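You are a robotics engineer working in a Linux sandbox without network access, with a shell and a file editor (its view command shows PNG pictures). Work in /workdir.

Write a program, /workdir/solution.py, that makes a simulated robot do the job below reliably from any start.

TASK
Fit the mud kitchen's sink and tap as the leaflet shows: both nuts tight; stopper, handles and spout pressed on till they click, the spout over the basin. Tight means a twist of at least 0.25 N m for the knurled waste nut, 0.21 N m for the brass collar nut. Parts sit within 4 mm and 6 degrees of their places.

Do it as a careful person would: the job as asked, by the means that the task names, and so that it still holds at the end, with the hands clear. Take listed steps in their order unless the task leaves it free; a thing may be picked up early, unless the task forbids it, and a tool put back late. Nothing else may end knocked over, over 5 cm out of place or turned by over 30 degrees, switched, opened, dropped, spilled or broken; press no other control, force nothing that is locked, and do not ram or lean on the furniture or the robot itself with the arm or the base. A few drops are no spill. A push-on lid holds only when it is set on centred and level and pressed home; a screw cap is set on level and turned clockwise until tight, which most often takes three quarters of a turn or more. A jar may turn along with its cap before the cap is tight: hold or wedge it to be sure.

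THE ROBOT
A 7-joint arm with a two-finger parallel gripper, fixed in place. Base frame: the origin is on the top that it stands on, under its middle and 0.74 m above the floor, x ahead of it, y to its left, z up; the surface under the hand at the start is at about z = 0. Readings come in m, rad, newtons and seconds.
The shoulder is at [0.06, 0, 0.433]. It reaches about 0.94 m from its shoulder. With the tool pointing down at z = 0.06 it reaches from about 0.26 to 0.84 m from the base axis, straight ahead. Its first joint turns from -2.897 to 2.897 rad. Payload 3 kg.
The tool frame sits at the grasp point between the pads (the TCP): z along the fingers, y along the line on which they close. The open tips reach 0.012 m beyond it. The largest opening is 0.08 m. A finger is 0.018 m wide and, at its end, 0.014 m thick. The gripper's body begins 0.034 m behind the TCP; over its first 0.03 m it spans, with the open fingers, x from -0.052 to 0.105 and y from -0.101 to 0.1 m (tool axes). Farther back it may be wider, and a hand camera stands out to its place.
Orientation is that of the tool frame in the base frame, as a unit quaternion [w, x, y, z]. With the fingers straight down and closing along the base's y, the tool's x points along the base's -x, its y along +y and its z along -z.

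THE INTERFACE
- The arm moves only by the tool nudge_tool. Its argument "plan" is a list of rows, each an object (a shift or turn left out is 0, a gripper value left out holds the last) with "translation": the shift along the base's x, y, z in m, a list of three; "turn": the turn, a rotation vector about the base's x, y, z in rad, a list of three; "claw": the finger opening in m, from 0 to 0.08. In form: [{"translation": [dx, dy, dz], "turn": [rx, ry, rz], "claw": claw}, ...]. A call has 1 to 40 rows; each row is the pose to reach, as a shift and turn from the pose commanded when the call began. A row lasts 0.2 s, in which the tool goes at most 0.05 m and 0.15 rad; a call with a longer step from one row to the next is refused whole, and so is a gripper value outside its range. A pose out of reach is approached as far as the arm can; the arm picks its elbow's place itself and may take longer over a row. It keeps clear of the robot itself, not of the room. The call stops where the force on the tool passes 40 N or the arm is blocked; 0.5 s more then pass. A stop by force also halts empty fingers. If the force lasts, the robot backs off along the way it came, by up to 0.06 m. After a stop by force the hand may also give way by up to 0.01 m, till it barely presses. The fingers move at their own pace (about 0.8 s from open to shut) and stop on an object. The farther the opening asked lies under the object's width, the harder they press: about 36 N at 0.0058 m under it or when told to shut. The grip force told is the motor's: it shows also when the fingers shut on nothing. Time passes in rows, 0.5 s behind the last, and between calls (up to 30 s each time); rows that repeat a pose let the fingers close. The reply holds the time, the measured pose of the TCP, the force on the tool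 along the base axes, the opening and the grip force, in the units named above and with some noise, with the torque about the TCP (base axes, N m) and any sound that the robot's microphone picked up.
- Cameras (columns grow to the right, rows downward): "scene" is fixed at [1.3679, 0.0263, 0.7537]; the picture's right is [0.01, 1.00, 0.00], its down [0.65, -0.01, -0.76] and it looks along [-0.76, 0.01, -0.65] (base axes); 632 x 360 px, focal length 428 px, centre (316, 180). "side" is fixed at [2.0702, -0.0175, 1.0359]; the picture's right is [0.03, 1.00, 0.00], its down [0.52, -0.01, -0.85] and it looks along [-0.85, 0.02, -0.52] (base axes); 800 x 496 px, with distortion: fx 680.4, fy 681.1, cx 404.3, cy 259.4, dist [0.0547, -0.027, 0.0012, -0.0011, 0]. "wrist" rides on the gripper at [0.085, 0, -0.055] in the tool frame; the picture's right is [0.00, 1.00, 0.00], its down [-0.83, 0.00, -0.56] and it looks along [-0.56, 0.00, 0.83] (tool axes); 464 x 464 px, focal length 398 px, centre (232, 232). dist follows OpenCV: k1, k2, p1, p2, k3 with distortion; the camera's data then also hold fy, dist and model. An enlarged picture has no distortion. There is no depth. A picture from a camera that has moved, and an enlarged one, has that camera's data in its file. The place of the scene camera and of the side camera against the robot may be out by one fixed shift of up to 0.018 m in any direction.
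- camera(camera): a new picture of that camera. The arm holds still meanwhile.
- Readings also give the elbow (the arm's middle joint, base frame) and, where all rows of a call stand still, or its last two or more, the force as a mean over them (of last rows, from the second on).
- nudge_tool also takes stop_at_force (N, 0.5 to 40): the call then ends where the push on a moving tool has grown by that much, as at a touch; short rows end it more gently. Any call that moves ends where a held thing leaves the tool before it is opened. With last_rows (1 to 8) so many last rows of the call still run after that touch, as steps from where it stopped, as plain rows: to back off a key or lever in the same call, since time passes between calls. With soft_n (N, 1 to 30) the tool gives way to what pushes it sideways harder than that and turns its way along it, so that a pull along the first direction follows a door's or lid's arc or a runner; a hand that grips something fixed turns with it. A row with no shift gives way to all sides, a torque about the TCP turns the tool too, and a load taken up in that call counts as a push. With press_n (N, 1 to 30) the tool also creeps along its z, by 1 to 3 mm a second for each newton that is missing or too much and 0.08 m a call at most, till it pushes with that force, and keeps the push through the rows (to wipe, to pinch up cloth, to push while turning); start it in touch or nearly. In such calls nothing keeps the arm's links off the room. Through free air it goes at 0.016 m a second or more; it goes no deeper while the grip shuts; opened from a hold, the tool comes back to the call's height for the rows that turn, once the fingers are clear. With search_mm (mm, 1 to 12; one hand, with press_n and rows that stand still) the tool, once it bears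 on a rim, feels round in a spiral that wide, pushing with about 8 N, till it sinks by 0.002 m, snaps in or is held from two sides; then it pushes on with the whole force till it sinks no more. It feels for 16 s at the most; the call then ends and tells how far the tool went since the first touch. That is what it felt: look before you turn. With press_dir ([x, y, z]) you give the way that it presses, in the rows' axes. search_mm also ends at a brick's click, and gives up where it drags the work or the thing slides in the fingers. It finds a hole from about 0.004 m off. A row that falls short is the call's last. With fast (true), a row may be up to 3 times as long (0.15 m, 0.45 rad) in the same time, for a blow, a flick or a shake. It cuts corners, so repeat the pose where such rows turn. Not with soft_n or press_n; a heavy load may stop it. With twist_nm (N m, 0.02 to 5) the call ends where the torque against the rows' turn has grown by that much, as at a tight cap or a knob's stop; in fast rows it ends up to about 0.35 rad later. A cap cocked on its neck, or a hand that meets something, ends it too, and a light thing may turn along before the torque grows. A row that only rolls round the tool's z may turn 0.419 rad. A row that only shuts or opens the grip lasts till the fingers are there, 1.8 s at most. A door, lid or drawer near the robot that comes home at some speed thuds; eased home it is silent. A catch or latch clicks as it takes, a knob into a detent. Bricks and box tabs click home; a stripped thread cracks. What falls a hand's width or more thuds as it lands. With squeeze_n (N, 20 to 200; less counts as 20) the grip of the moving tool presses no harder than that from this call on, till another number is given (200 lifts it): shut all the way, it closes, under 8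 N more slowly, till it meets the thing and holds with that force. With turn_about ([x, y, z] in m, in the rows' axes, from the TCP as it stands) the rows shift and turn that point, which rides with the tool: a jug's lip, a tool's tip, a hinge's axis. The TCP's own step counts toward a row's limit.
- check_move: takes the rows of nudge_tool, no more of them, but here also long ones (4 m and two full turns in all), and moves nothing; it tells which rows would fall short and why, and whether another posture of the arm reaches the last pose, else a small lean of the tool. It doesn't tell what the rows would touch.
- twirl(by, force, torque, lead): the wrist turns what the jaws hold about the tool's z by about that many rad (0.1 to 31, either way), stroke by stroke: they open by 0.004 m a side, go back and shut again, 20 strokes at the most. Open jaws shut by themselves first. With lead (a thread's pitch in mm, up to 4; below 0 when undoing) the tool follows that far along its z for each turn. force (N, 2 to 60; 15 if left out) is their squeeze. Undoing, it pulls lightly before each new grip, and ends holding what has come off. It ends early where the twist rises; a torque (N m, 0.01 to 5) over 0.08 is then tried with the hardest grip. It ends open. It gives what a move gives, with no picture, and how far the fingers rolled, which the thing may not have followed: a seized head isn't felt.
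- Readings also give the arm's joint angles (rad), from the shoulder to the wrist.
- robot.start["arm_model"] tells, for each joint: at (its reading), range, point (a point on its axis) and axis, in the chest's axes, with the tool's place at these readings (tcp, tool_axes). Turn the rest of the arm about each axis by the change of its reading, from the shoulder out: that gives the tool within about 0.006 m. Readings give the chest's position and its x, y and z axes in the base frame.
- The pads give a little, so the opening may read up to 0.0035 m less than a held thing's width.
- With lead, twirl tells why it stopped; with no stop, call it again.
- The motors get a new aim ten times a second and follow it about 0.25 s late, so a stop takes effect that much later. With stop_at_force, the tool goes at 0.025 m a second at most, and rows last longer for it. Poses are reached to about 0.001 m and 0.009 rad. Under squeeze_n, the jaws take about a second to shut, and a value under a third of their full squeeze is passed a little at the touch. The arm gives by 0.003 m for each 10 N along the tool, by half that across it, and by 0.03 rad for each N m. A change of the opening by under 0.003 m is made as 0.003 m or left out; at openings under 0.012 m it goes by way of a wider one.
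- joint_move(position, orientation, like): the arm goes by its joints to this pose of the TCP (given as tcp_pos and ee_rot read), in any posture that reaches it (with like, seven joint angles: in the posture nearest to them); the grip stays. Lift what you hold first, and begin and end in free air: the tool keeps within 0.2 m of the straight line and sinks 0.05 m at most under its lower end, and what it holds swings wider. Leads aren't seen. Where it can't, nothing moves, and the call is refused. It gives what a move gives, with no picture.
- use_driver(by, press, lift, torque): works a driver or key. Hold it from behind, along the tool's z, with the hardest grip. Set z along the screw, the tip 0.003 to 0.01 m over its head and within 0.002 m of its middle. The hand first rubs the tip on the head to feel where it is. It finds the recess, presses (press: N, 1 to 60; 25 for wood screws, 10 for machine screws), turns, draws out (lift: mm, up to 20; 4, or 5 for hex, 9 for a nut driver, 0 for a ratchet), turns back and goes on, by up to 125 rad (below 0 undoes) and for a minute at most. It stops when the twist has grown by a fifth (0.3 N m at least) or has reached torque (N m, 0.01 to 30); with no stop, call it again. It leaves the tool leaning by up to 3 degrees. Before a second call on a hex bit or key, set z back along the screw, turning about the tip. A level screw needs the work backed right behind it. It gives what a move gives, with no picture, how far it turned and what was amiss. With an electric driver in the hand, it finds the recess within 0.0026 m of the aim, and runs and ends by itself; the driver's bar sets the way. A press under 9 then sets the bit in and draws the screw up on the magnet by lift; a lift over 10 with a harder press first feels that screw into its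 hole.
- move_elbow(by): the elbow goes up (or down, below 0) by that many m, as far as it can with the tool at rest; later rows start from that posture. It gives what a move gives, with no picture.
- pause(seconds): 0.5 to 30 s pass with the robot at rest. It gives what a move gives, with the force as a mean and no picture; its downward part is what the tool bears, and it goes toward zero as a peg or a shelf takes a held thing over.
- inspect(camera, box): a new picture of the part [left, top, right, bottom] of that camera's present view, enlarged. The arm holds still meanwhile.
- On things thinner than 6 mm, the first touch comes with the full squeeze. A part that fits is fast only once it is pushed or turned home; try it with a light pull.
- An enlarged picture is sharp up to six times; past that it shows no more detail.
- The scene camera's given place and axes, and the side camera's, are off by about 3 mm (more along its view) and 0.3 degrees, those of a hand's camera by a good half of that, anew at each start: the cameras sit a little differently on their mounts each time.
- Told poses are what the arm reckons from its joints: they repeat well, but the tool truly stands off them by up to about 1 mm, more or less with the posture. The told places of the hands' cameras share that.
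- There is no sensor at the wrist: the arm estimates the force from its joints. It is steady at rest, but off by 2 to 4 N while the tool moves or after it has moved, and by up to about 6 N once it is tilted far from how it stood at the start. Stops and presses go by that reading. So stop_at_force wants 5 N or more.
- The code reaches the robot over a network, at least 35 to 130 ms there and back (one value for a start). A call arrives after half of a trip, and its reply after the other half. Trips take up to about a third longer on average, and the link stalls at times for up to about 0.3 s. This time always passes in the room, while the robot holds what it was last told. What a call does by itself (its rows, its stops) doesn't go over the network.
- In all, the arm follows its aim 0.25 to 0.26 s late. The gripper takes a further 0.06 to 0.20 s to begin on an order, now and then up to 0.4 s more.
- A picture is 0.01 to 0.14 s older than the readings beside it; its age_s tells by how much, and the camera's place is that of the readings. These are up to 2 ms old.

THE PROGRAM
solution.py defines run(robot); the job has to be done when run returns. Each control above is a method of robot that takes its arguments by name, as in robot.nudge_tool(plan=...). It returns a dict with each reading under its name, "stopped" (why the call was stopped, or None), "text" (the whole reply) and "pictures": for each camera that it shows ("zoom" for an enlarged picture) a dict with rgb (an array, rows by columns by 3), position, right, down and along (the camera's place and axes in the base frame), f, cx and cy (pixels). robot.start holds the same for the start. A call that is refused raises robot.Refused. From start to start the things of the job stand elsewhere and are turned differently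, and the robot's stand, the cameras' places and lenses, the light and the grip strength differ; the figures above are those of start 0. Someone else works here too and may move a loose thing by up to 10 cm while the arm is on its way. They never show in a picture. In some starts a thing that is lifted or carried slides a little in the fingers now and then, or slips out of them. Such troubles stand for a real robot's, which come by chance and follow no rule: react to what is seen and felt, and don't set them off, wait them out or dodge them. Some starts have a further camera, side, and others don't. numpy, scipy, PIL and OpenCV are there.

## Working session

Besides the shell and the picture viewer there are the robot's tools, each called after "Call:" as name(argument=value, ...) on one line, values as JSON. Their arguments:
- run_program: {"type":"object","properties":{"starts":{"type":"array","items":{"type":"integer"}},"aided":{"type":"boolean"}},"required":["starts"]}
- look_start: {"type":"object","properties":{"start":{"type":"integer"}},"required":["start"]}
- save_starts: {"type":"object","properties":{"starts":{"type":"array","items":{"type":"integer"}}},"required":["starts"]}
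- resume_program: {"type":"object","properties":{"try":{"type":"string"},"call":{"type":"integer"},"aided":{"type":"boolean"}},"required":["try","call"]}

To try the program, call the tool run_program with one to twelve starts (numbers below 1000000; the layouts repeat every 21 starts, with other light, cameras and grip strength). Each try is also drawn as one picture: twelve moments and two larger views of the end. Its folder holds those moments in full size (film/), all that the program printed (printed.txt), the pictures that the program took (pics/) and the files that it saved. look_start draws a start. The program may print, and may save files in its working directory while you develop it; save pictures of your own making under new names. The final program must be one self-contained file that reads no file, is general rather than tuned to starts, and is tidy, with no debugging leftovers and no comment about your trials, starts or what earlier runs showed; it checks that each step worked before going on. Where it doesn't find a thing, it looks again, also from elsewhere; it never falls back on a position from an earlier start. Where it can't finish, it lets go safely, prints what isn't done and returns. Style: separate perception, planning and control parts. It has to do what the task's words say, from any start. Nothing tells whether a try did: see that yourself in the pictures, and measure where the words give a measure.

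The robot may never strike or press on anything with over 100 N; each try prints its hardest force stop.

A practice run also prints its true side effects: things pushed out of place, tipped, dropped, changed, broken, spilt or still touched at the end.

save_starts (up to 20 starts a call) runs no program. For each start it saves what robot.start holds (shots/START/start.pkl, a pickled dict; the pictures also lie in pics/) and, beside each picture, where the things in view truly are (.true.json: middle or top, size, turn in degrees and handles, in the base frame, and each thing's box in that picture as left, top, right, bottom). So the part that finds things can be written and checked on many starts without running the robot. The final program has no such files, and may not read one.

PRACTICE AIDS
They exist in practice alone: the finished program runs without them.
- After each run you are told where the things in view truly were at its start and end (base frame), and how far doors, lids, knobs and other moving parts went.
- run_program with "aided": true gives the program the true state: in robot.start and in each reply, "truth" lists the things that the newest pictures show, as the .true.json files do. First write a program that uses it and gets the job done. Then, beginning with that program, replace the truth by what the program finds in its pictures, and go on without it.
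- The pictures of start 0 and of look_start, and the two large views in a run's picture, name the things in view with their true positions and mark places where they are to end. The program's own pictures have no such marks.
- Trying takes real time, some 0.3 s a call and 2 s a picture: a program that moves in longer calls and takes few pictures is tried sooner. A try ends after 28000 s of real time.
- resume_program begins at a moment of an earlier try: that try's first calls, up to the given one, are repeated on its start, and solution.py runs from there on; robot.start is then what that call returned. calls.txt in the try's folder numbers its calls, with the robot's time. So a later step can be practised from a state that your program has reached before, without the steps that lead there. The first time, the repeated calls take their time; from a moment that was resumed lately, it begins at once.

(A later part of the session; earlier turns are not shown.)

```bash
cd /workdir; cat src/b_world.py src/g_control.py
```

```text
STEM_PITCH = 58
HOLES = (-STEM_PITCH, 0, STEM_PITCH)


def nut_shape(radius, bore, height, colour):
    """A knurled ring whose rims are chamfered."""
    solids = [drum(radius - 0.3, (1, height - 0.8), bore + 0.2), drum(radius - 1, (0, height), bore + 1.2)]
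    rims = ((radius - 0.8, height), (radius, height - 0.8), (bore + 1, height), (bore, height - 1), (radius - 0.2, 1))
    return Shape(solids, [circle(r, z) for r, z in rims], colour, height * MM, reversible=True)


def plate_solids(zs, bores, inset=0.0):
    """The gasket or the bridge: a bar with a hole for each of the three stems."""
    spans = ((inset - 22, 29), (-29, 29), (-29, 22 - inset))
    return [box(xs, (inset - 19, 19 - inset), zs, bore + inset).at(pose((x * MM, 0, 0)))
            for x, xs, bore in zip(HOLES, spans, bores)]


def gasket_shape():
    """Of its rounded edges only the outline shows."""
    bores, heights = (7, 9.9, 7), (1.1, 3.9)
    edges = [frame_edges((-78.9, 78.9), (-17.9, 17.9), z, tube=1.1) for z in heights]
    edges += [circle(bore + 1.1, z, (x, 0), tube=1.1) for x, bore in zip(HOLES, bores) for z in heights]
    return Shape(plate_solids(heights, bores) + plate_solids((0, 5), bores, 0.9), edges, "black", 0.005, np.pi, True)


def bridge_shape():
    """Its holes are chamfered."""
    bores = (6.7, 9.7, 6.7)
    edges = [frame_edges((-80, 80), (-19, 19), z) for z in (0, 20)]
    edges += [circle(r, z, (x, 0)) for x, bore in zip(HOLES, bores) for r, z in ((bore + 1.1, 20), (bore, 18.9))]
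    return Shape(plate_solids((0, 20), np.add(bores, 0.55)), edges, "steel", 0.02, np.pi, True)


def handle_shape(colour):
    """A hub with a cross of four arms, whose edges are rounded."""
    corners = [(y, z) for y in (-3.5, 3.5) for z in (17, 22.5)]
    arm = [((11, *corner), (20, *corner)) for corner in corners]
    arm += [((20, *corners[i]), (20, *corners[j])) for i, j in ((0, 1), (1, 3), (3, 2), (2, 0))]
    edges = [line(*carry(level((0, 0, 0), k * np.pi / 2), np.array(ends)), tube=2, pitch=1.5)
             for k in range(4) for ends in arm]
    solids = [drum(10.8, (0, 11)), drum(9.5, (11, 24)), drum(8.7, (24, 26)),
              box((-21.3, 21.3), (-4.8, 4.8), (15.7, 23.9)), box((-4.8, 4.8), (-21.3, 21.3), (15.7, 23.9))]
    return Shape(solids, edges + [circle(11, 1), circle(9, 26)], colour, 0.024, np.pi / 2)


def spout_shape():
    """The origin is under the socket and the nozzle lies along +x."""
    bend = np.linspace(0, np.pi / 2, 5)
    path = ([(0, 0, 31)] + [(37 - 37 * np.cos(a), 0, 70.5 + 37 * np.sin(a)) for a in bend]
            + [(67 + 18 * np.sin(a), 0, 89.5 + 18 * np.cos(a)) for a in bend] + [(85, 0, 73)])
    solids = [drum(11.7, (0, 19)), drum(8.5, (19, 31)), drum(9, (60, 72), at=(85, 0))]
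    edges = [line(*path, tube=8), line((0, 0, 1), (0, 0, 18), tube=12, pitch=1.5),
             line((85, 0, 61), (85, 0, 71), tube=9.3, pitch=1.5), circle(12, 0), circle(12, 19.3),
             circle(9, 28.5), circle(9.3, 60, (85, 0)), circle(9.3, 72, (85, 0))]
    return Shape(solids + [rod(7.6, a, b) for a, b in zip(path, path[1:])], edges, "steel", 0.112, 2 * np.pi)


SHAPES = {
    "basin": Shape([drum(90.7, (59, 60.5), 80), drum(80, (45, 59), 77), drum(76.5, (30, 45), 73.5),
                    drum(73, (15, 30), 70), drum(69, (2.5, 15), 66), drum(65, (0, 2.5), 13.5)],
                   [circle(91, 60.2), circle(79.5, 60), circle(13.3, 2)], "steel", 0.06),
    "seal": Shape([drum(24, (1, 3), 13.2), drum(23.1, (0, 4), 14.1)],
                  [circle(r, z, tube=1.1) for r in (22.9, 14.3) for z in (1.1, 2.9)], "red", 0.004, reversible=True),
    "waste nut": nut_shape(23, 12.3, 18, "steel"),
    "stopper": Shape([drum(8.5, (0, 7)), drum(16.6, (7, 11.8)), drum(7.4, (11.8, 26)), drum(5.6, (26, 29))],
                     [circle(17, 7.3), circle(16.8, 12), circle(5.9, 29),
                      line((0, 0, 13), (0, 0, 26), tube=7.7, pitch=1.5)], "black", 0.012),
    "gasket": gasket_shape(),
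    "bridge": bridge_shape(),
    "collar nut": nut_shape(16, 9.25, 13, "brass"),
    "red handle": handle_shape("red"),
    "blue handle": handle_shape("blue"),
    "spout": spout_shape(),
}

# Between the fingers, which close along its y, the seal is oval.
SQUEEZED_SEAL = Shape(SHAPES["seal"].solids, [rows * (1, 0.94, 1, 1, 1, 1, 1) for rows in SHAPES["seal"].edges],
                      "red", 0.004)

# The seal is handed out on a wooden rest, the gasket and the spout on a wooden board.
REST_HEIGHT = {"seal": 0.0154, "gasket": 0.020, "spout": 0.0104}
SEAL_REST = [drum(50, (0, 8)), drum(30, (8, 16))]
BOARD = [box((-105, 105), (-50, 50), (0, 10))] + [box((x - 4, x + 4), (-7, 48), (10, 20)) for x in (-10, 50)]
SPOUT_ON_BOARD = pose((-0.081, -0.028, REST_HEIGHT["spout"]), (0, 0.03, 0))
BOARD_WITH_SPOUT = Shape(
    BOARD + SHAPES["spout"].solids_at(SPOUT_ON_BOARD),
    [frame_edges((-105, 105), (-50, 50), 10)] + SHAPES["spout"].edges_at(SPOUT_ON_BOARD),
    "no table", 0.01, 2 * np.pi)

# The leaflet leans back from its front edge, which lies along y; it faces +x.
LEAFLET_TOP = (-153, 265)
LEAFLET = Shape(
    [box((-193, 0), (-210, 210), (0, 6))]
    + [box((-193 + 30 * k / 8, LEAFLET_TOP[0] * k / 8 - 6), (-210, 210), (33 * k, 33 * k + 33)) for k in range(8)],
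    [line((0, -210, 0), (0, 210, 0), (LEAFLET_TOP[0], 210, LEAFLET_TOP[1]),
          (LEAFLET_TOP[0], -210, LEAFLET_TOP[1]), (0, -210, 0))], period=2 * np.pi)


# The worktop's frame: the origin is on the table under the drain, x points to the front
# and y to the side of the blue dot.
DECK = 94
STEM_LINE = -136
DOTS = {"red": -100, "blue": 100}
DOT_RADIUS = 7.8
DECK_X, DECK_Y = (-174, 106), (-160, 160)
STEMS = (-STEM_PITCH, STEM_PITCH)

WORKTOP = Shape(
    [box(DECK_X, DECK_Y, (76, DECK), bore=81.5), box(DECK_X, DECK_Y, (0, 76), bore=100),
     drum(26, (0, 35.5)), drum(12, (35.5, 51)), drum(8, (DECK, 116), at=(STEM_LINE, 0)),
     drum(9, (116, 135), at=(STEM_LINE, 0)), drum(6, (135, 151), at=(STEM_LINE, 0))]
    + [drum(r, zs, at=(STEM_LINE, y)) for y in STEMS for r, zs in ((6, (DECK, 124)), (4, (124, 134)))]
    + [drum(DOT_RADIUS, (DECK, DECK + 0.1), at=(STEM_LINE, y)) for y in DOTS.values()],
    [circle(DOT_RADIUS, DECK, (STEM_LINE, y)) for y in DOTS.values()]
    + [line((STEM_LINE, y, 98), (STEM_LINE, y, 121), tube=6) for y in STEMS]
    + [line((STEM_LINE, y, 125), (STEM_LINE, y, 133), tube=4, pitch=1) for y in STEMS]
    + [line((STEM_LINE, 0, 137), (STEM_LINE, 0, 150), tube=6, pitch=1)]
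    + [circle(81.5, DECK), circle(26, 35.5), circle(8.7, 51), frame_edges(DECK_X, DECK_Y, DECK)])


@dataclass
class Part:
    """Where a part belongs and how it is held, in mm. Heights are those of its foot."""
    seat: tuple               # its place at the end, in the worktop's frame
    over: float               # the top of what it goes over or into
    entry: float              # where the close fit begins
    set_on: float             # how far down it goes without force
    grip: float               # the TCP's height above its foot
    opening: float            # of the fingers before they shut on it
    width: float              # that the fingers read when they hold it
    fixing: str = "release"
    turn: float = 0.0         # of its seat against the worktop
    torque: float = 0.0       # N m, with a margin over what counts as tight
    preload: float = 10.0     # the push that brings a nut down to its thread
    feeling: float = 3.0      # how widely it may be felt into its seat
    cant: float = 0.0         # it goes in tipped away from the fingers by this angle
    askew: float = 0.0        # the angle at which it may hang until the next part takes it down


PARTS = {
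    "basin": Part((0, 0, 36), DECK, 63, 59, 46.5, 45, 4.5, "centre", feeling=0, cant=0.1),
    "seal": Part((0, 0, 38.5), 51, 51, 50, 13, 65, 43.4, feeling=0, askew=0.25),
    "waste nut": Part((0, 0, 43), 51, 52, 51, 21, 62, 44, "screw", torque=0.35, preload=26),
    "stopper": Part((0, 0, 54), 61, 61, 55.5, 27, 48, 14.5, "click"),
    "gasket": Part((STEM_LINE, 0, DECK), 151, 135, 132, 6, 56, 37, "flatten", np.pi / 2, feeling=0),
    "bridge": Part((STEM_LINE, 0, 99), 151, 135, 99, 23, 60, 37.5, turn=np.pi / 2),
    "collar nut": Part((STEM_LINE, 0, 119), 151, 135, 128, 14, 50, 30.5, "screw", torque=0.3),
    "red handle": Part((STEM_LINE, STEMS[0], 122), 134, 134, 123.5, 20, 60, 32, "click"),
    "blue handle": Part((STEM_LINE, STEMS[1], 122), 134, 134, 123.5, 20, 60, 32, "click"),
    "spout": Part((STEM_LINE, 0, 134.5), 151, 151, 136, 83, 50, 15, "click", feeling=5),
}

PLATES = ("gasket", "bridge")

TABLE = box((-2000, 2000), (-2000, 2000), (-50, 0))
ROBOT_STAND = [box((-210, 149), (-130, 221), (66, 103)), drum(85, (0, 520), at=(60, 0)),
               drum(38, (0, 1200), at=(-170, 170))]

# The hand, in the tool's frame: body, counterweight, camera with its arm, flange with its lug, cable.
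HAND = [box((-19, 19), (-102, 102), (-106, -34)), box((-52, -19), (-16, 16), (-82, -46)),
        box((75, 111), (-18, 18), (-85, -49)), box((19, 75), (-12, 12), (-100, -70)),
        drum(47, (-150, -106)), box((-33, 33), (-103, -30), (-150, -106)), box((-15, 15), (45, 107), (-128, -85))]


def finger_solids(opening):
    """The two fingers in the tool's frame."""
    half = opening / MM / 2
    return [box((-wide, wide), (side * (half + inner), side * (half + outer)), zs) for side in (-1, 1)
            for wide, inner, outer, zs in ((9.5, 0, 14.5, (-7, 12)), (10, 3, 20, (-22, -7)),
                                           (10.5, 3, 25.5, (-35, -22)))]


# ======================================================================================
# Control
# ======================================================================================

ARM_GIVE = 0.3 * MM       # along the tool, for each newton
CREEP = 0.7 * MM          # a step so short that a rigid contact gives no jolt
PRESS_STROKE = 6 * MM
DOWNWARDS = [0, 0, -1]


class Hand:
    """The robot's controls, in poses. `aim` is the pose that was last commanded."""

    def __init__(self, robot):
        self.robot = robot
        self.reading = robot.start
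        self.aim = self.tool
        picture = robot.start["pictures"]["wrist"]
        axes = Rotation.from_matrix(np.c_[picture["right"], picture["down"], picture["along"]])
        self.mount = inv(self.tool) @ pose(picture["position"], axes.as_rotvec())
        self.clicks = 0

    @property
    def tool(self):
        return tool_pose(self.reading)

    @property
    def joints(self):
        return np.array(self.reading["joint angles"])

    @property
    def opening(self):
        return self.reading["gripper_width"]

    @property
    def push(self):
        """The force that the tool bears on with, along the fingers."""
        return -self.tool[:3, 2] @ self.reading["wrist_force"]

    def call(self, control, **arguments):
        try:
            self.reading = getattr(self.robot, control)(**arguments)
        except self.robot.Refused as refusal:
            raise Trouble(f"{control} was refused: {refusal}") from None
        self.clicks += any(sound in str(self.reading.get("heard", "")) for sound in ("snap", "click"))
        return self.reading["stopped"]

    def look(self):
        self.call("pause", seconds=0.5)
        return View(self.robot.camera(camera="wrist")["pictures"]["wrist"], self.tool, self.opening, self.mount)

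    def rows(self, tools, claw=None):
        grip = {} if claw is None else {"claw": float(claw)}
        return [{"translation": (place(tool) - place(self.aim)).tolist(),
                 "turn": turn_between(self.aim, tool).tolist(), **grip} for tool in tools]

    def run(self, tools, claw=None, **options):
        """Runs through the poses, one row each. Returns why it was stopped, if it was."""
        tools = list(tools)
        while tools:
            count = 1
            while count < min(40, len(tools)) and norm(turn_between(self.aim, tools[count])) < 2.6:
                count += 1
            stopped = self.call("nudge_tool", plan=self.rows(tools[:count], claw), **options)
            self.aim, tools = tools[count - 1], tools[count:]
            if stopped or "out of reach" in self.reading["text"]:
                self.aim = self.tool
                return stopped or "out of reach"
        return None

    def line(self, goal, step, claw=None, **options):
        """Goes straight to the goal, by at most that step in each row."""
        count = max(norm(place(goal) - place(self.aim)) / step, norm(turn_between(self.aim, goal)) / 0.08)
        shares = np.linspace(0, 1, 2 + int(count))[1:]
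        return self.run([blend(self.aim, goal, share) for share in shares], claw, **options)

    def glide(self, goal, step=0.015, claw=None):
        """A straight move through air that is known to be free."""
        stopped = self.line(goal, step, claw)
        if stopped:
            raise Trouble(f"a move was stopped: {stopped}")

    def follow(self, tools, gaps, claw=None):
        """Follows a planned route, the more slowly the nearer it passes things."""
        steps = np.clip(0.008 + 0.45 * gaps, 0.01, 0.04)
        rows, last = [], self.aim
        for tool, ahead, step in zip(tools, tools[1:], steps):
            if norm(place(ahead) - place(last)) > step or norm(turn_between(last, ahead)) > 3.2 * step:
                rows.append(tool)
                last = tool
        stopped = self.run(rows + list(tools[-1:]), claw)
        if stopped:
            raise Trouble(f"a move was stopped: {stopped}")

    def swing(self, goal, joints):
        """Goes by the joints to the goal, into the given posture. Returns False if the robot declines."""
        x, y, z, w = Rotation.from_matrix(goal[:3, :3]).as_quat().tolist()
        try:
            stopped = self.call("joint_move", position=place(goal).tolist(), orientation=[w, x, y, z],
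                                like=joints.tolist())
        except Trouble:
            return False
        self.aim = self.tool if stopped else goal
        if stopped:
            raise Trouble(f"a move was stopped: {stopped}")
        return True

    def lower(self, goal, step, force):
        """Goes down step by step until the tool is at the goal, taking out the arm's sideways
        error on the way. Returns False if it meets that force first."""
        for _ in range(40):
            way = place(goal) - place(self.tool)
            if way[2] > -0.7 * MM:
                return True
            change = np.r_[0.6 * way[:2], max(way[2], -step), 0.6 * turn_between(self.tool, goal)]
            if self.line(moved(self.aim, pose(place(self.aim)), change), 0.004, stop_at_force=force):
                return False
            if self.push > force + 2:
                return False
        return False

    def sink(self, depth, force, step=0.004):
        """Goes straight down by the depth, or until the force grows by that much."""
        return self.line(shifted(self.aim, -depth * UP), step, stop_at_force=force)

    def rise(self, height):
        self.glide(shifted(self.aim, height * UP), 0.008)

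    def fingers(self, opening):
        if abs(opening - self.opening) > MM or opening == 0:
            self.run([self.aim] * 4, opening)

    def press(self, force):
        """Creeps on along the fingers until it meets that force, and lets up again."""
        self.line(self.aim @ pose((ARM_GIVE * force + PRESS_STROKE) * UP), CREEP,
                  stop_at_force=max(5.0, float(force - self.push)))

    def bear(self, force):
        """Keeps up a push along the fingers."""
        self.ease()
        self.run([self.aim] * 8, press_n=force)
        self.aim = self.tool

    def wriggle(self):
        """Keeps the push but stirs the tool, so that a part slips past an edge that it has caught on."""
        middle = shifted(self.aim, ARM_GIVE / 2 * np.multiply(self.reading["wrist_force"], (1, 1, 0)))
        stirs = [(*1.5 * MM * heading(angle), 0, 0, 0.03 * np.sin(1.5 * angle))
                 for angle in np.linspace(0, 4 * np.pi, 24)]
        self.run([moved(middle, pose(place(middle)), stir) for stir in stirs] + [middle])

    def feel_in(self, force, width):
        """Bears down on a rim and feels round, within that many mm, for the place where the part sinks."""
        self.run([self.aim] * 4, press_n=force, search_mm=width, press_dir=DOWNWARDS)
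        self.aim = self.tool

    def yield_to_force(self):
        """Moves with whatever presses on the tool."""
        for _ in range(4):
            force = np.array(self.reading["wrist_force"])
            if norm(force) > 10:
                self.run([shifted(self.aim, 0.4 * ARM_GIVE * force)] * 2)

    def ease(self):
        """Takes back the push along the fingers, so that they can open without a jolt."""
        for _ in range(4):
            if self.push > 6:
                self.run([self.aim @ pose(-0.8 * ARM_GIVE * (self.push - 2) * UP)] * 2)
        self.aim = self.tool

    def twirl(self, turn, torque, lead):
        """Turns a nut down its thread. Returns why it was stopped, if it was."""
        stopped = self.call("twirl", by=turn, force=15, torque=torque, lead=float(lead))
        self.aim = self.tool
        return stopped
```

```bash
cd /workdir; cat src/e_planning.py
```

```text
# ======================================================================================
# Planning
# ======================================================================================

class Kinematics:
    """The arm's joints, for whole stacks of postures."""

    def __init__(self, start):
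        model = start["arm_model"]
        chest = np.array(start["chest position"])
        self.zero, self.limits = np.array(model["at"]), np.array(model["range"])
        self.points, self.axes = np.array(model["point"]) + chest, unit(np.array(model["axis"]))
        self.tool = tool_pose(start)
        self.shoulder = self.points[0]

    def forward(self, joints):
        """The tool's poses, and each joint's axis and a point on it."""
        turn, shift = np.tile(np.eye(3), (len(joints), 1, 1)), np.zeros((len(joints), 3))
        axes, points = [], []
        for axis, point, angle in zip(self.axes, self.points, (joints - self.zero).T):
            axes.append(turn @ axis)
            points.append(turn @ point + shift)
            turn = turn @ Rotation.from_rotvec(np.outer(angle, axis)).as_matrix()
            shift = points[-1] - turn @ point
        frames = np.tile(np.eye(4), (len(joints), 1, 1))
        frames[:, :3, :3], frames[:, :3, 3] = turn, shift
        return frames @ self.tool, np.stack(axes, 1), np.stack(points, 1)

    def azimuth(self, points):
        return np.arctan2(points[..., 1] - self.shoulder[1], points[..., 0] - self.shoulder[0])

    def correction(self, joints, tools, elbow_free):
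        """The least change of the joints that takes them to the tool poses, and the poses' errors."""
        reached, axes, points = self.forward(joints)
        turn = Rotation.from_matrix(tools[:, :3, :3] @ np.swapaxes(reached[:, :3, :3], 1, 2)).as_rotvec()
        error = np.c_[place(tools) - place(reached), turn]
        slopes = np.concatenate([np.cross(axes, place(reached)[:, None] - points), axes], 2)
        slopes[:, 2] *= elbow_free
        step = slopes @ np.linalg.solve(np.swapaxes(slopes, 1, 2) @ slopes + 2e-4 * np.eye(6), error[..., None])
        return step[..., 0] / np.maximum(1, np.abs(step).max(1) / 0.4), np.abs(error).max(1)

    def slack(self, joints):
        """How far each posture stays from the joints' ends."""
        slack = np.minimum(joints - self.limits[:, 0], self.limits[:, 1] - joints)
        return np.minimum(slack.min(1), joints[:, 3] - STRAIGHTEST_ELBOW)

    def solve(self, tools, seed=None):
        """Joints for each tool pose, and their slack (below 0: out of reach).

        They are the ones nearest to the seed, or else the ones with the elbow upright."""
        tools = np.asarray(tools)
        azimuth = self.azimuth(place(tools) - 0.21 * tools[:, :3, 2])
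        middle = self.limits[6].mean() if seed is None else seed[6]
        roll = middle + wrap(azimuth - np.arctan2(-tools[:, 0, 1], tools[:, 1, 1]) - middle)
        joints = np.c_[azimuth, np.tile([0.4, 0, 2.0, 0, 0.8], (len(tools), 1)), roll]
        if seed is not None:
            joints[:] = seed
        for _ in range(30):
            step, error = self.correction(joints, tools, False)
            if error.max() < 1e-4:
                break
            joints += step
        joints[:, 6] = middle + wrap(joints[:, 6] - middle)
        return joints, np.where(error < 5e-4, self.slack(joints), -1.0)

    def follow(self, postures):
        """The joints that the arm takes when it is only told where the tool is in these postures.

        It moves them as little as it can; so the elbow drifts, and a nearly straight wrist may flip over."""
        joints = [postures[0]]
        for tool in self.forward(postures[1:])[0]:
            joints.append(joints[-1] + self.correction(joints[-1][None], tool[None], True)[0][0])
        return np.array(joints)

    def link_balls(self, joints):
        """Middles of balls of LINK_RADIUS that cover the elbow, the forearm and the wrist."""
        tools, axes, points = self.forward(joints)
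        elbow, wrist, across = points[:, 3], points[:, 5], axes[:, 5]
        balls = [wrist + share * (elbow - wrist) + side * across
                 for share in (0, 0.15, 0.3, 0.45) for side in (-0.005, 0.07)]
        balls += [wrist + share * (elbow - wrist) for share in (0.6, 0.8)]
        balls += [elbow + side * axes[:, 3] for side in (-0.06, 0, 0.06)]
        balls += [place(tools) - back * tools[:, :3, 2] for back in (0.17, 0.21, 0.24)]
        return np.stack(balls, 1)


def tool_pose(reading):
    w, x, y, z = reading["ee_rot"]
    return pose(reading["tcp_pos"], Rotation.from_quat([x, y, z, w]).as_rotvec())


STRAIGHTEST_ELBOW = 0.54
LINK_RADIUS = 0.06
JOINT_SLACK = 0.06
FAR = 0.08                # clearances beyond this are not told apart
PATH_CLEARANCE = 0.02
HAND_SKIN = np.vstack([solid.skin(10 * MM) for solid in HAND])
NO_LOAD = np.zeros((0, 3))


def hand_skin(opening, load=NO_LOAD):
    return np.vstack([HAND_SKIN, load] + [solid.skin(5 * MM) for solid in finger_solids(opening)])


GRIP_GAP = -0.5 * MM
APPROACH = 0.06           # from this far back the hand looks at a part before it takes it
LIFT = 0.04
HOVER = 0.015             # from this far over its seat a part is lined up
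BASIN_WALL = 0.245        # its slope
BASIN_SAG = 0.087
RAKE = 0.07               # how far a part is dragged out of a tight corner
FINGERTIP = 0.012
ROUGH_LEANS = (0, 0.3, 0.55, 0.7, 0.85)
LEANS = np.array([hand_down((0, 0, 0), 0, pitch, roll) for pitch in np.arange(-0.7, 1.01, 0.1)
                  for roll in (0, -0.25, 0.25, -0.7, 0.7)])


def grips(name):
    """The ways to hold a part from above: a cost and the tool's pose in the part's frame."""
    height = PARTS[name].grip * MM
    leans = (0, 0.2, -0.2, 0.4, -0.4, 0.6, -0.6, 0.8, -0.8)
    around = np.arange(0, 2 * np.pi, np.pi / 12)
    if name == "basin":
        return [(4 * abs(lean), level((0, 0, 0), turn) @ hand_down((0.0766, 0, height), -side * np.pi / 2, lean,
                                                                   side * BASIN_WALL))
                for turn in around for side in (-1, 1) for lean in leans[:5]]
    if name == "spout":
        riser = [(3 * abs(lean), hand_down((0.002, 0, height), yaw, lean * np.cos(yaw)))
                 for yaw in (0, np.pi) for lean in leans if lean >= 0]
        return riser + [(1.5 + abs(lean) + abs(roll), hand_down((0.048, 0, 0.1075), yaw, lean, roll))
                        for yaw in (0, np.pi) for lean in leans[:7] for roll in leans]
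    yaws = (0, np.pi) if name in PLATES else around[3::6] if "handle" in name else around
    shifts = {"gasket": (0, 0.05, -0.05, 0.06, -0.06, 0.07, -0.07), "bridge": (0, 0.03, -0.03)}.get(name, (0,))
    return top_grips(name, yaws, shifts, leans)


def tip_depth(lean):
    """How far the fingers' lowest edge is under the TCP when the hand leans."""
    return FINGERTIP * np.cos(lean) + 0.0095 * abs(np.sin(lean))


def top_grips(name, yaws, shifts, leans):
    height = PARTS[name].grip * MM
    highest = SHAPES[name].skin()[:, 2].max() + FINGERTIP - 3.5 * MM
    rises = [0] + [rise for rise in (0.0035, 0.007) if height + rise <= highest]
    return [(3 * abs(lean) + 10 * abs(shift) + 300 * rise,
             hand_down((shift, 0, height + rise + tip_depth(lean) - FINGERTIP), yaw, lean))
            for yaw, shift, lean, rise in itertools.product(yaws, shifts, leans, rises)]


def skewed_grips(name):
    """A plate in a tight corner can be taken askew."""
    yaws = [yaw + skew for yaw in (0, np.pi) for skew in (-0.3, -0.15, 0.15, 0.3) if name in PLATES]
    return top_grips(name, yaws, np.arange(-0.06, 0.061, 0.01), (0, 0.1, -0.1, 0.2, -0.2, 0.4, -0.4, 0.6, -0.6))


def settled(name, grip):
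    """The grip once the part has been lifted: the basin sags, and a plate turns square to the fingers."""
    if name == "basin":
        return grip @ pose(turn=(np.sign(place(grip) @ grip[:3, 1]) * BASIN_SAG, 0, 0))
    if name in PLATES and abs(grip[1, 1]) > 0.9:
        return moved(grip, pose(place(grip)), (0, 0, 0, 0, 0, np.arctan(grip[0, 1] / grip[1, 1])))
    return grip


def side_grips(name):
    """The ways to hold a part that has fallen over, from all round each line that it can be pinched on."""
    height = SHAPES[name].top
    plate = [pose((x, y, height / 2), turn) for x in (-0.029, 0.029)
             for y, turn in ((0, (0, 0, 0)), (-0.009, np.pi / 2 * EX), (0.009, np.pi / 2 * EX))]
    cross = [level(z * UP, yaw) for z in (0.006, 0.02) for yaw in (np.pi / 4, -np.pi / 4)]
    pinches = {"basin": [], "gasket": plate, "bridge": plate, "red handle": cross, "blue handle": cross,
               "stopper": [pose(0.0095 * UP)],
               "spout": [level((x, 0, z), np.pi / 2) for x, z in ((0, 0.01), (0, 0.052), (0, 0.07), (0.085, 0.075))]
               + [pose((x, 0, 0.1075), np.pi / 2 * EX) for x in (0.04, 0.06)]}
    return [(50 * back + 30 * abs(pinch[0, 3]),
             pinch @ level((0, 0, 0), turn) @ pose(turn=lean * EY) @ pose(-back * UP))
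            for pinch in pinches.get(name, [pose(height / 2 * UP)]) for turn in (0, np.pi)
            for lean in np.arange(0, 2 * np.pi, np.pi / 18) for back in (0.001, 0.005, 0.008)]


def rough_grips(name, frame):
    """Level grips on a small part from every side, however it lies. They only serve to move it."""
    middle, radius = carry(frame, SHAPES[name].ball[0][None])[0], SHAPES[name].ball[1]
    floor = carry(frame, SHAPES[name].skin(4 * MM))[:, 2].min()
    return [(10 + lean + 100 * (rise + back), inv(frame) @ hand_down(
        middle - back * heading(yaw) + max(rise, floor + 1.3 * MM + tip_depth(lean) - middle[2]) * UP, yaw, lean))
        for yaw in np.arange(0, 2 * np.pi, np.pi / 12) for lean in ROUGH_LEANS
        for rise, back in ((0.003, 0), (0.009, 0), (0.003, 0.004), (0.003, 0.008)) if radius < 0.035]


def is_upright(name, grip):
    """Whether the tool stands on the part's axis and holds it well, as it must for turning or pressing it."""
    return (tilt_of(grip) < 0.05 and apart(place(grip), 0) < (5 if name == "spout" else 2.5) * MM
            and grip[2, 3] / MM < PARTS[name].grip + 3)


def unrest(name, frames):
    """The angle between the poses and the way that the part should be set down: the spout flat, the others upright."""
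    up = frames[..., 2, 1 if name == "spout" else 2]
    return np.arccos(np.clip(np.abs(up) if name == "spout" or SHAPES[name].reversible else up, -1, 1))


def ways_to_set_down(name, grip):
    """For a part in that grip: the cost, and the tool's pose over the origin, for each lean of the hand.

    The part comes as near to the table as the hand lets it."""
    load = carry(inv(grip), SHAPES[name].skin())
    part_low = carry(LEANS, load)[..., 2].min(1)
    hand_low = carry(LEANS, hand_skin(PARTS[name].opening * MM))[..., 2].min(1)
    fall = (part_low - hand_low + 2 * MM).clip(0)
    costs = unrest(name, LEANS @ inv(grip)) + 30 * fall + 0.1 * np.arccos(-LEANS[:, 2, 2]) ** 2
    tools = LEANS.copy()
    tools[:, :3, 3] = -carry(LEANS, load).mean(1) * (1, 1, 0) + np.outer(fall - part_low, UP)
    return costs, tools


def headroom(tool, solids):
    """How far the hand can go down before its body meets one of the solids."""
    depths = np.arange(0, FAR, 0.5 * MM)
    free = distance_to(solids, carry(tool, HAND_SKIN) - depths[:, None, None] * UP, MM).min(1) > 0
    return depths[np.argmin(np.r_[free[:-1], False])]


def hops(postures):
    """The indices that cut a route into short pieces, each of them straight in the joints."""
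    bends = 1 + np.flatnonzero(np.abs(np.diff(postures, 2, axis=0)).max(1) > 1e-6)
    corners = [0, *bends, len(postures) - 1]
    return [round(index) for first, last in zip(corners, corners[1:])
            for index in np.linspace(first, last, 2 + (last - first) // 16)[1:]]


class Planner:
    def __init__(self, start):
        self.arm = Kinematics(start)
        self.shunned = []         # tool poses that have not served

    def clearance(self, joints, skin, solids):
        """For each posture, the gap between the solids and the hand's skin or the arm."""
        hand = distance_to([*solids, *ROBOT_STAND], carry(self.arm.forward(joints)[0], skin), FAR).min(1)
        return np.minimum(hand, self.link_clearance(joints, solids))

    def link_clearance(self, joints, solids):
        return distance_to([*solids, TABLE], self.arm.link_balls(joints), FAR + LINK_RADIUS).min(1) - LINK_RADIUS

    def is_followed(self, postures, solids):
        """Whether the arm keeps near enough to the postures when it is led by the tool."""
        joints = self.arm.follow(postures)
        return (np.abs(joints - postures).max() < 0.9 and self.arm.slack(joints).min() > 0
                and self.link_clearance(joints, solids).min() > 0.01)

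    def is_reached(self, postures, solids):
        """Whether the arm stays clear when the tool leads it to the first posture from each of the others."""
        return all(self.link_clearance(self.arm.follow(np.linspace(other, postures[0], 10)), solids).min() > 0
                   for other in postures[1:])

    def via(self, end, height):
        """Joints that hold the tool at the height, as nearly over its place at the end's joints as they can."""
        tool = self.arm.forward(end[None])[0][0]
        outward = heading(self.arm.azimuth(place(tool)))
        rise = max(0, height - tool[2, 3]) * UP
        shifts = np.arange(-0.24, 0.25, 0.02)
        tools = np.array([shifted(tool, rise + shift * outward) for shift in shifts])
        margins = np.array([0.1, 0.1, 0.1, 0.15, 0.3, 0.15, 0.3])
        low, high = self.arm.limits[:, 0] + margins, self.arm.limits[:, 1] - margins
        low[3] = STRAIGHTEST_ELBOW + margins[3]
        joints = self.arm.solve(tools, end)[0].clip(low, high)
        missed = norm(place(self.arm.forward(joints)[0]) - place(tools), axis=1)
        return joints[np.argmin(np.abs(shifts) + 10 * missed)]

    def route(self, start, posture, goal, skin, solids):
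        """Postures from start to goal, with their clearances, over the lowest way that is free."""
        last, slack = self.arm.solve([goal])
        if slack[0] < 0:
            raise Trouble("a place is out of reach")
        ends = np.vstack([self.arm.solve([start], posture)[0], last])
        gaps = self.clearance(ends, skin, solids)
        lowest = min(start[2, 3], goal[2, 3])
        best = None
        for height in [None] + list(np.arange(lowest + 0.03, 0.52, 0.035)):
            stations = ends if height is None else [ends[0], *(self.via(end, height) for end in ends), ends[1]]
            joints = np.vstack([np.linspace(a, b, 2 + int(np.abs(b - a).max() / 0.03))[:-1]
                                for a, b in zip(stations, stations[1:])] + [ends[1]])
            points = place(self.arm.forward(joints)[0])
            gap = self.clearance(joints, skin, solids)
            needed = np.min([g - MM + 0.15 * norm(points - place(end), axis=1)
                             for g, end in zip(gaps, (start, goal))], axis=0).clip(max=PATH_CLEARANCE)
            spare = (gap - needed).min()
            if best is None or spare > best[0]:
                best = spare, joints, gap
            if spare >= 0:
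                break
        spare, joints, gap = best
        if spare < 0 and gap.min() < min(5 * MM, gaps.min() - MM):
            raise Trouble("no way is free")
        return joints, gap

    def choose(self, options, skin, solids, gap, accept=lambda index: True):
        """The index of the best of the options (cost, tool poses) that is in reach, clear of
        the solids by the gap and accepted; None if there is none."""
        if not options:
            return None
        counts = np.cumsum([0] + [len(tools) for _, tools in options])
        joints, slack = self.arm.solve([tool for _, tools in options for tool in tools])
        slack = np.minimum.reduceat(slack, counts[:-1])
        twist = np.maximum.reduceat(np.abs(joints[:, 4]), counts[:-1])
        costs = np.array([cost for cost, _ in options]) + 2 * ramp(slack, 0.3, 0) ** 2 + 1.5 * ramp(twist, 1.1, 1.7)
        best, lowest = None, np.inf
        for index in np.argsort(costs):
            if slack[index] >= JOINT_SLACK and costs[index] < lowest:
                postures = joints[counts[index]:counts[index + 1]]
                least = self.clearance(postures, skin, solids).min()
                cost = costs[index] + ramp(least, gap + 0.015, gap)
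                if least >= gap and cost < lowest and self.is_reached(postures, solids) and accept(index):
                    best, lowest = index, cost
        return best

    def effort(self, start, tools):
        """A small cost for the way that the joints have to go."""
        joints = self.arm.solve([start, *tools])[0]
        return 0.1 * np.abs(joints[1:] - joints[0]).max(1)

    def nearest(self, start, tools, skin, solids):
        """Of like tool poses, the one that suits the arm best."""
        options = [(effort, [tool]) for effort, tool in zip(self.effort(start, tools), tools)]
        best = self.choose(options, skin, solids, 0)
        if best is None:
            raise Trouble("a place is out of reach")
        return tools[best]

    def viewpoint(self, start, mount, target, distance, solids, screens, bearing=None, slant=0.0):
        """A tool pose whose camera looks at the target from the distance: if it can, along the
        bearing and slanted that much from straight down."""
        tools, costs = [], []
        camera_tilt = tilt_of(mount)
        for yaw in np.arange(0, 2 * np.pi, np.pi / 8) + (bearing or 0.0):
            for lean in slant + np.array([0, -0.2, 0.2, -0.4, 0.4]):
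                tool = hand_down((0, 0, 0), yaw, camera_tilt - lean)
                camera = tool @ mount
                tools.append(shifted(tool, target - distance * camera[:3, 2] - place(camera)))
                costs.append(3 * abs(lean - slant) + (0 if bearing is None else 1.5 * abs(wrap(yaw - bearing))))
        costs = costs + self.effort(start, tools)

        def in_sight(index):
            sight = np.linspace(target, place(tools[index] @ mount), 40)[10:]
            return distance_to(screens + ROBOT_STAND, sight, 0.01).min() >= 0.01

        best = self.choose([(c, [t]) for c, t in zip(costs, tools)], hand_skin(0.08), solids, PATH_CLEARANCE, in_sight)
        if best is None:
            raise Trouble("no viewpoint is in reach")
        return tools[best]

    def failures_at(self, tool):
        return sum(norm(place(tool) - place(other)) < 0.015 and norm(turn_between(tool, other)) < 0.3
                   for other in self.shunned)

    def grip(self, start, scene, name, choices, accept):
        """The best of the grips (cost, tool pose in the part's frame) that takes the part where it lies
        and is accepted; None if there is none."""
        frame, opening = scene.parts[name], PARTS[name].opening * MM
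        skin = hand_skin(opening)
        choices = [(cost, grip) for cost, grip in choices if carry(frame @ grip, skin)[:, 2].min() > GRIP_GAP]
        tools = [frame @ grip for _, grip in choices]
        options = [(cost + effort + 4 * self.failures_at(tool),
                    [tool, tool @ pose(-APPROACH * UP), shifted(tool, LIFT * UP)])
                   for (cost, _), effort, tool in zip(choices, self.effort(start, tools), tools)]
        solids = [solid for solid in scene.solids(name) if solid is not TABLE]
        best = self.choose(options, skin, solids, GRIP_GAP, lambda index: accept(tools[index], choices[index][1]))
        return None if best is None else choices[best][1]

    def grip_to_fix(self, start, scene, name):
        choices = [(cost, grip) for cost, grip in grips(name) if is_upright(name, grip)]
        return self.grip(start, scene, name, choices, lambda tool, grip: True)

    def grip_to_set_on(self, start, scene, name):
        def reaches_seat(tool, grip):
            return self.seat(tool, scene, name, settled(name, grip)) is not None

        def turns_freely(tool, grip):
            skin = carry(shifted(tool, 5 * MM * UP) @ inv(settled(name, grip)), SHAPES[name].skin())
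            return distance_to(scene.solids(name), skin, 0.01).min() > 3 * MM and reaches_seat(tool, grip)

        if scene.parts[name][2, 2] < np.cos(0.5):
            choices = self.fallen_grips(scene, name) if name in ("basin", "spout") else []
            return self.grip(start, scene, name, choices, reaches_seat)
        grip = self.grip(start, scene, name, grips(name), reaches_seat)
        return self.grip(start, scene, name, skewed_grips(name), turns_freely) if grip is None else grip

    def grip_to_set_down(self, start, scene, name):
        choices = [(cost + 5 * ways_to_set_down(name, grip)[0].min(), grip)
                   for cost, grip in self.fallen_grips(scene, name)]
        return self.grip(start, scene, name, choices, lambda tool, grip: self.rest(scene, name, grip) is not None)

    @staticmethod
    def fallen_grips(scene, name):
        """The grips that come from above, close about level and keep the open hand off the part."""
        frame, skin = scene.parts[name], SHAPES[name].skin(4 * MM)
        hand = HAND + finger_solids(PARTS[name].opening * MM)
        choices = side_grips(name) + rough_grips(name, frame)
        if not choices or frame[2, 2] > np.cos(0.1):
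            choices += grips(name)
        return [(cost + 0.3 * tilt_of(frame @ grip) ** 2, grip) for cost, grip in choices
                if (frame @ grip)[2, 2] < -np.cos(1.1) and abs((frame @ grip)[2, 1]) < 0.6
                and distance_to(hand, carry(inv(grip), skin), 0.01).min() > 2 * MM]

    def rest(self, scene, name, grip):
        """The tool's pose that sets the held part down on a free spot of the table; None if there is none."""
        costs, tools = ways_to_set_down(name, grip)
        solids, radius = [solid for solid in scene.solids(name) if solid is not TABLE], SHAPES[name].ball[1]
        points = np.mean(list(itertools.combinations_with_replacement(scene.bare_spots, 2)), 1)
        rooms = distance_to(solids, points, 0.2)
        awkwardness = 2 * np.abs(apart(points, self.arm.shoulder) - 0.55) + 2 * ramp(rooms, radius + 0.06, radius)
        options = []
        for awkward, point in sorted(zip(awkwardness + (rooms < radius), points), key=lambda pair: pair[0])[:8]:
            for index in np.argsort(costs)[[0, 1, 3, 7, 15, 31]]:
                for turn in np.arange(-np.pi, np.pi, np.pi / 4):
                    tool = level(point, self.arm.azimuth(point) + turn) @ tools[index]
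                    options.append((5 * costs[index] + awkward + 0.3 * abs(np.sin(turn)),
                                    [tool, tool @ pose(-0.05 * UP), shifted(tool, LIFT * UP)]))
        skin = hand_skin(PARTS[name].opening * MM, carry(inv(grip), SHAPES[name].skin()))
        best = self.choose(options, skin, solids, 0.012)
        return None if best is None else options[best][1][0]

    def rake(self, scene, name):
        """Where the shut fingers bear on a part that cannot be gripped, and the shift by which they
        drag it into the open; None if there is no such way."""
        skin = carry(scene.parts[name], SHAPES[name].skin(3 * MM))
        aside = apart(skin, skin.mean(0))
        core = skin[aside < aside.min() + 6 * MM]
        top = np.r_[core.mean(0)[:2], core[:, 2].max()]
        floor = np.r_[top[:2], skin[:, 2].min() - 4 * MM]
        solids = [solid for solid in scene.solids(name) if solid is not TABLE]
        options = []
        for way in RAKE * heading(np.arange(0, 2 * np.pi, np.pi / 6)):
            rooms = distance_to(solids, skin + 5 * MM * UP + np.linspace(0, way, 8)[:, None], FAR).min(1)
            borne = distance_to(scene.solids(name), floor + way, FAR) <= 0
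            if rooms.min() > min(rooms[0], 0) - MM and borne and scene.in_bounds((top + way)[None])[0]:
                cost = 4 * ramp(rooms[-1], FAR, 0) + 8 * abs(apart(top + way, self.arm.shoulder) - 0.55)
                tools = [(lean, hand_down(top + tip_depth(lean) * UP, yaw, lean))
                         for yaw in np.arange(0, 2 * np.pi, np.pi / 8) for lean in ROUGH_LEANS]
                options += [(cost + lean, [tool, shifted(tool, way), shifted(tool, LIFT * UP)]) for lean, tool in tools]
        best = self.choose(options, hand_skin(0), solids, 2 * MM)
        return None if best is None else options[best][1][:2]

    def seat(self, start, scene, name, grip):
        """Of the part's like poses on its seat, the one that suits the arm best; None if none does."""
        turns = np.arange(0, 2 * np.pi - 0.01, SHAPES[name].period or np.pi / 8)
        cant = pose(turn=PARTS[name].cant * unit(np.cross(place(grip), UP)))
        seats = [scene.seat(name, PARTS[name].set_on) @ level((0, 0, 0), turn) @ cant for turn in turns]
        return self.best_seat(start, scene, name, grip, seats, 0)

    def best_seat(self, start, scene, name, grip, seats, gap):
        part = PARTS[name]
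        rise = (part.over - part.set_on) * MM + HOVER
        efforts = self.effort(start, [seat @ grip for seat in seats])
        options = [(effort, [shifted(seat @ grip, height * UP) for height in (0.004, rise)])
                   for effort, seat in zip(efforts, seats)]
        opening = part.width if name == "basin" else part.opening
        best = self.choose(options, hand_skin(opening * MM), scene.solids(name), gap)
        return None if best is None else seats[best]
```

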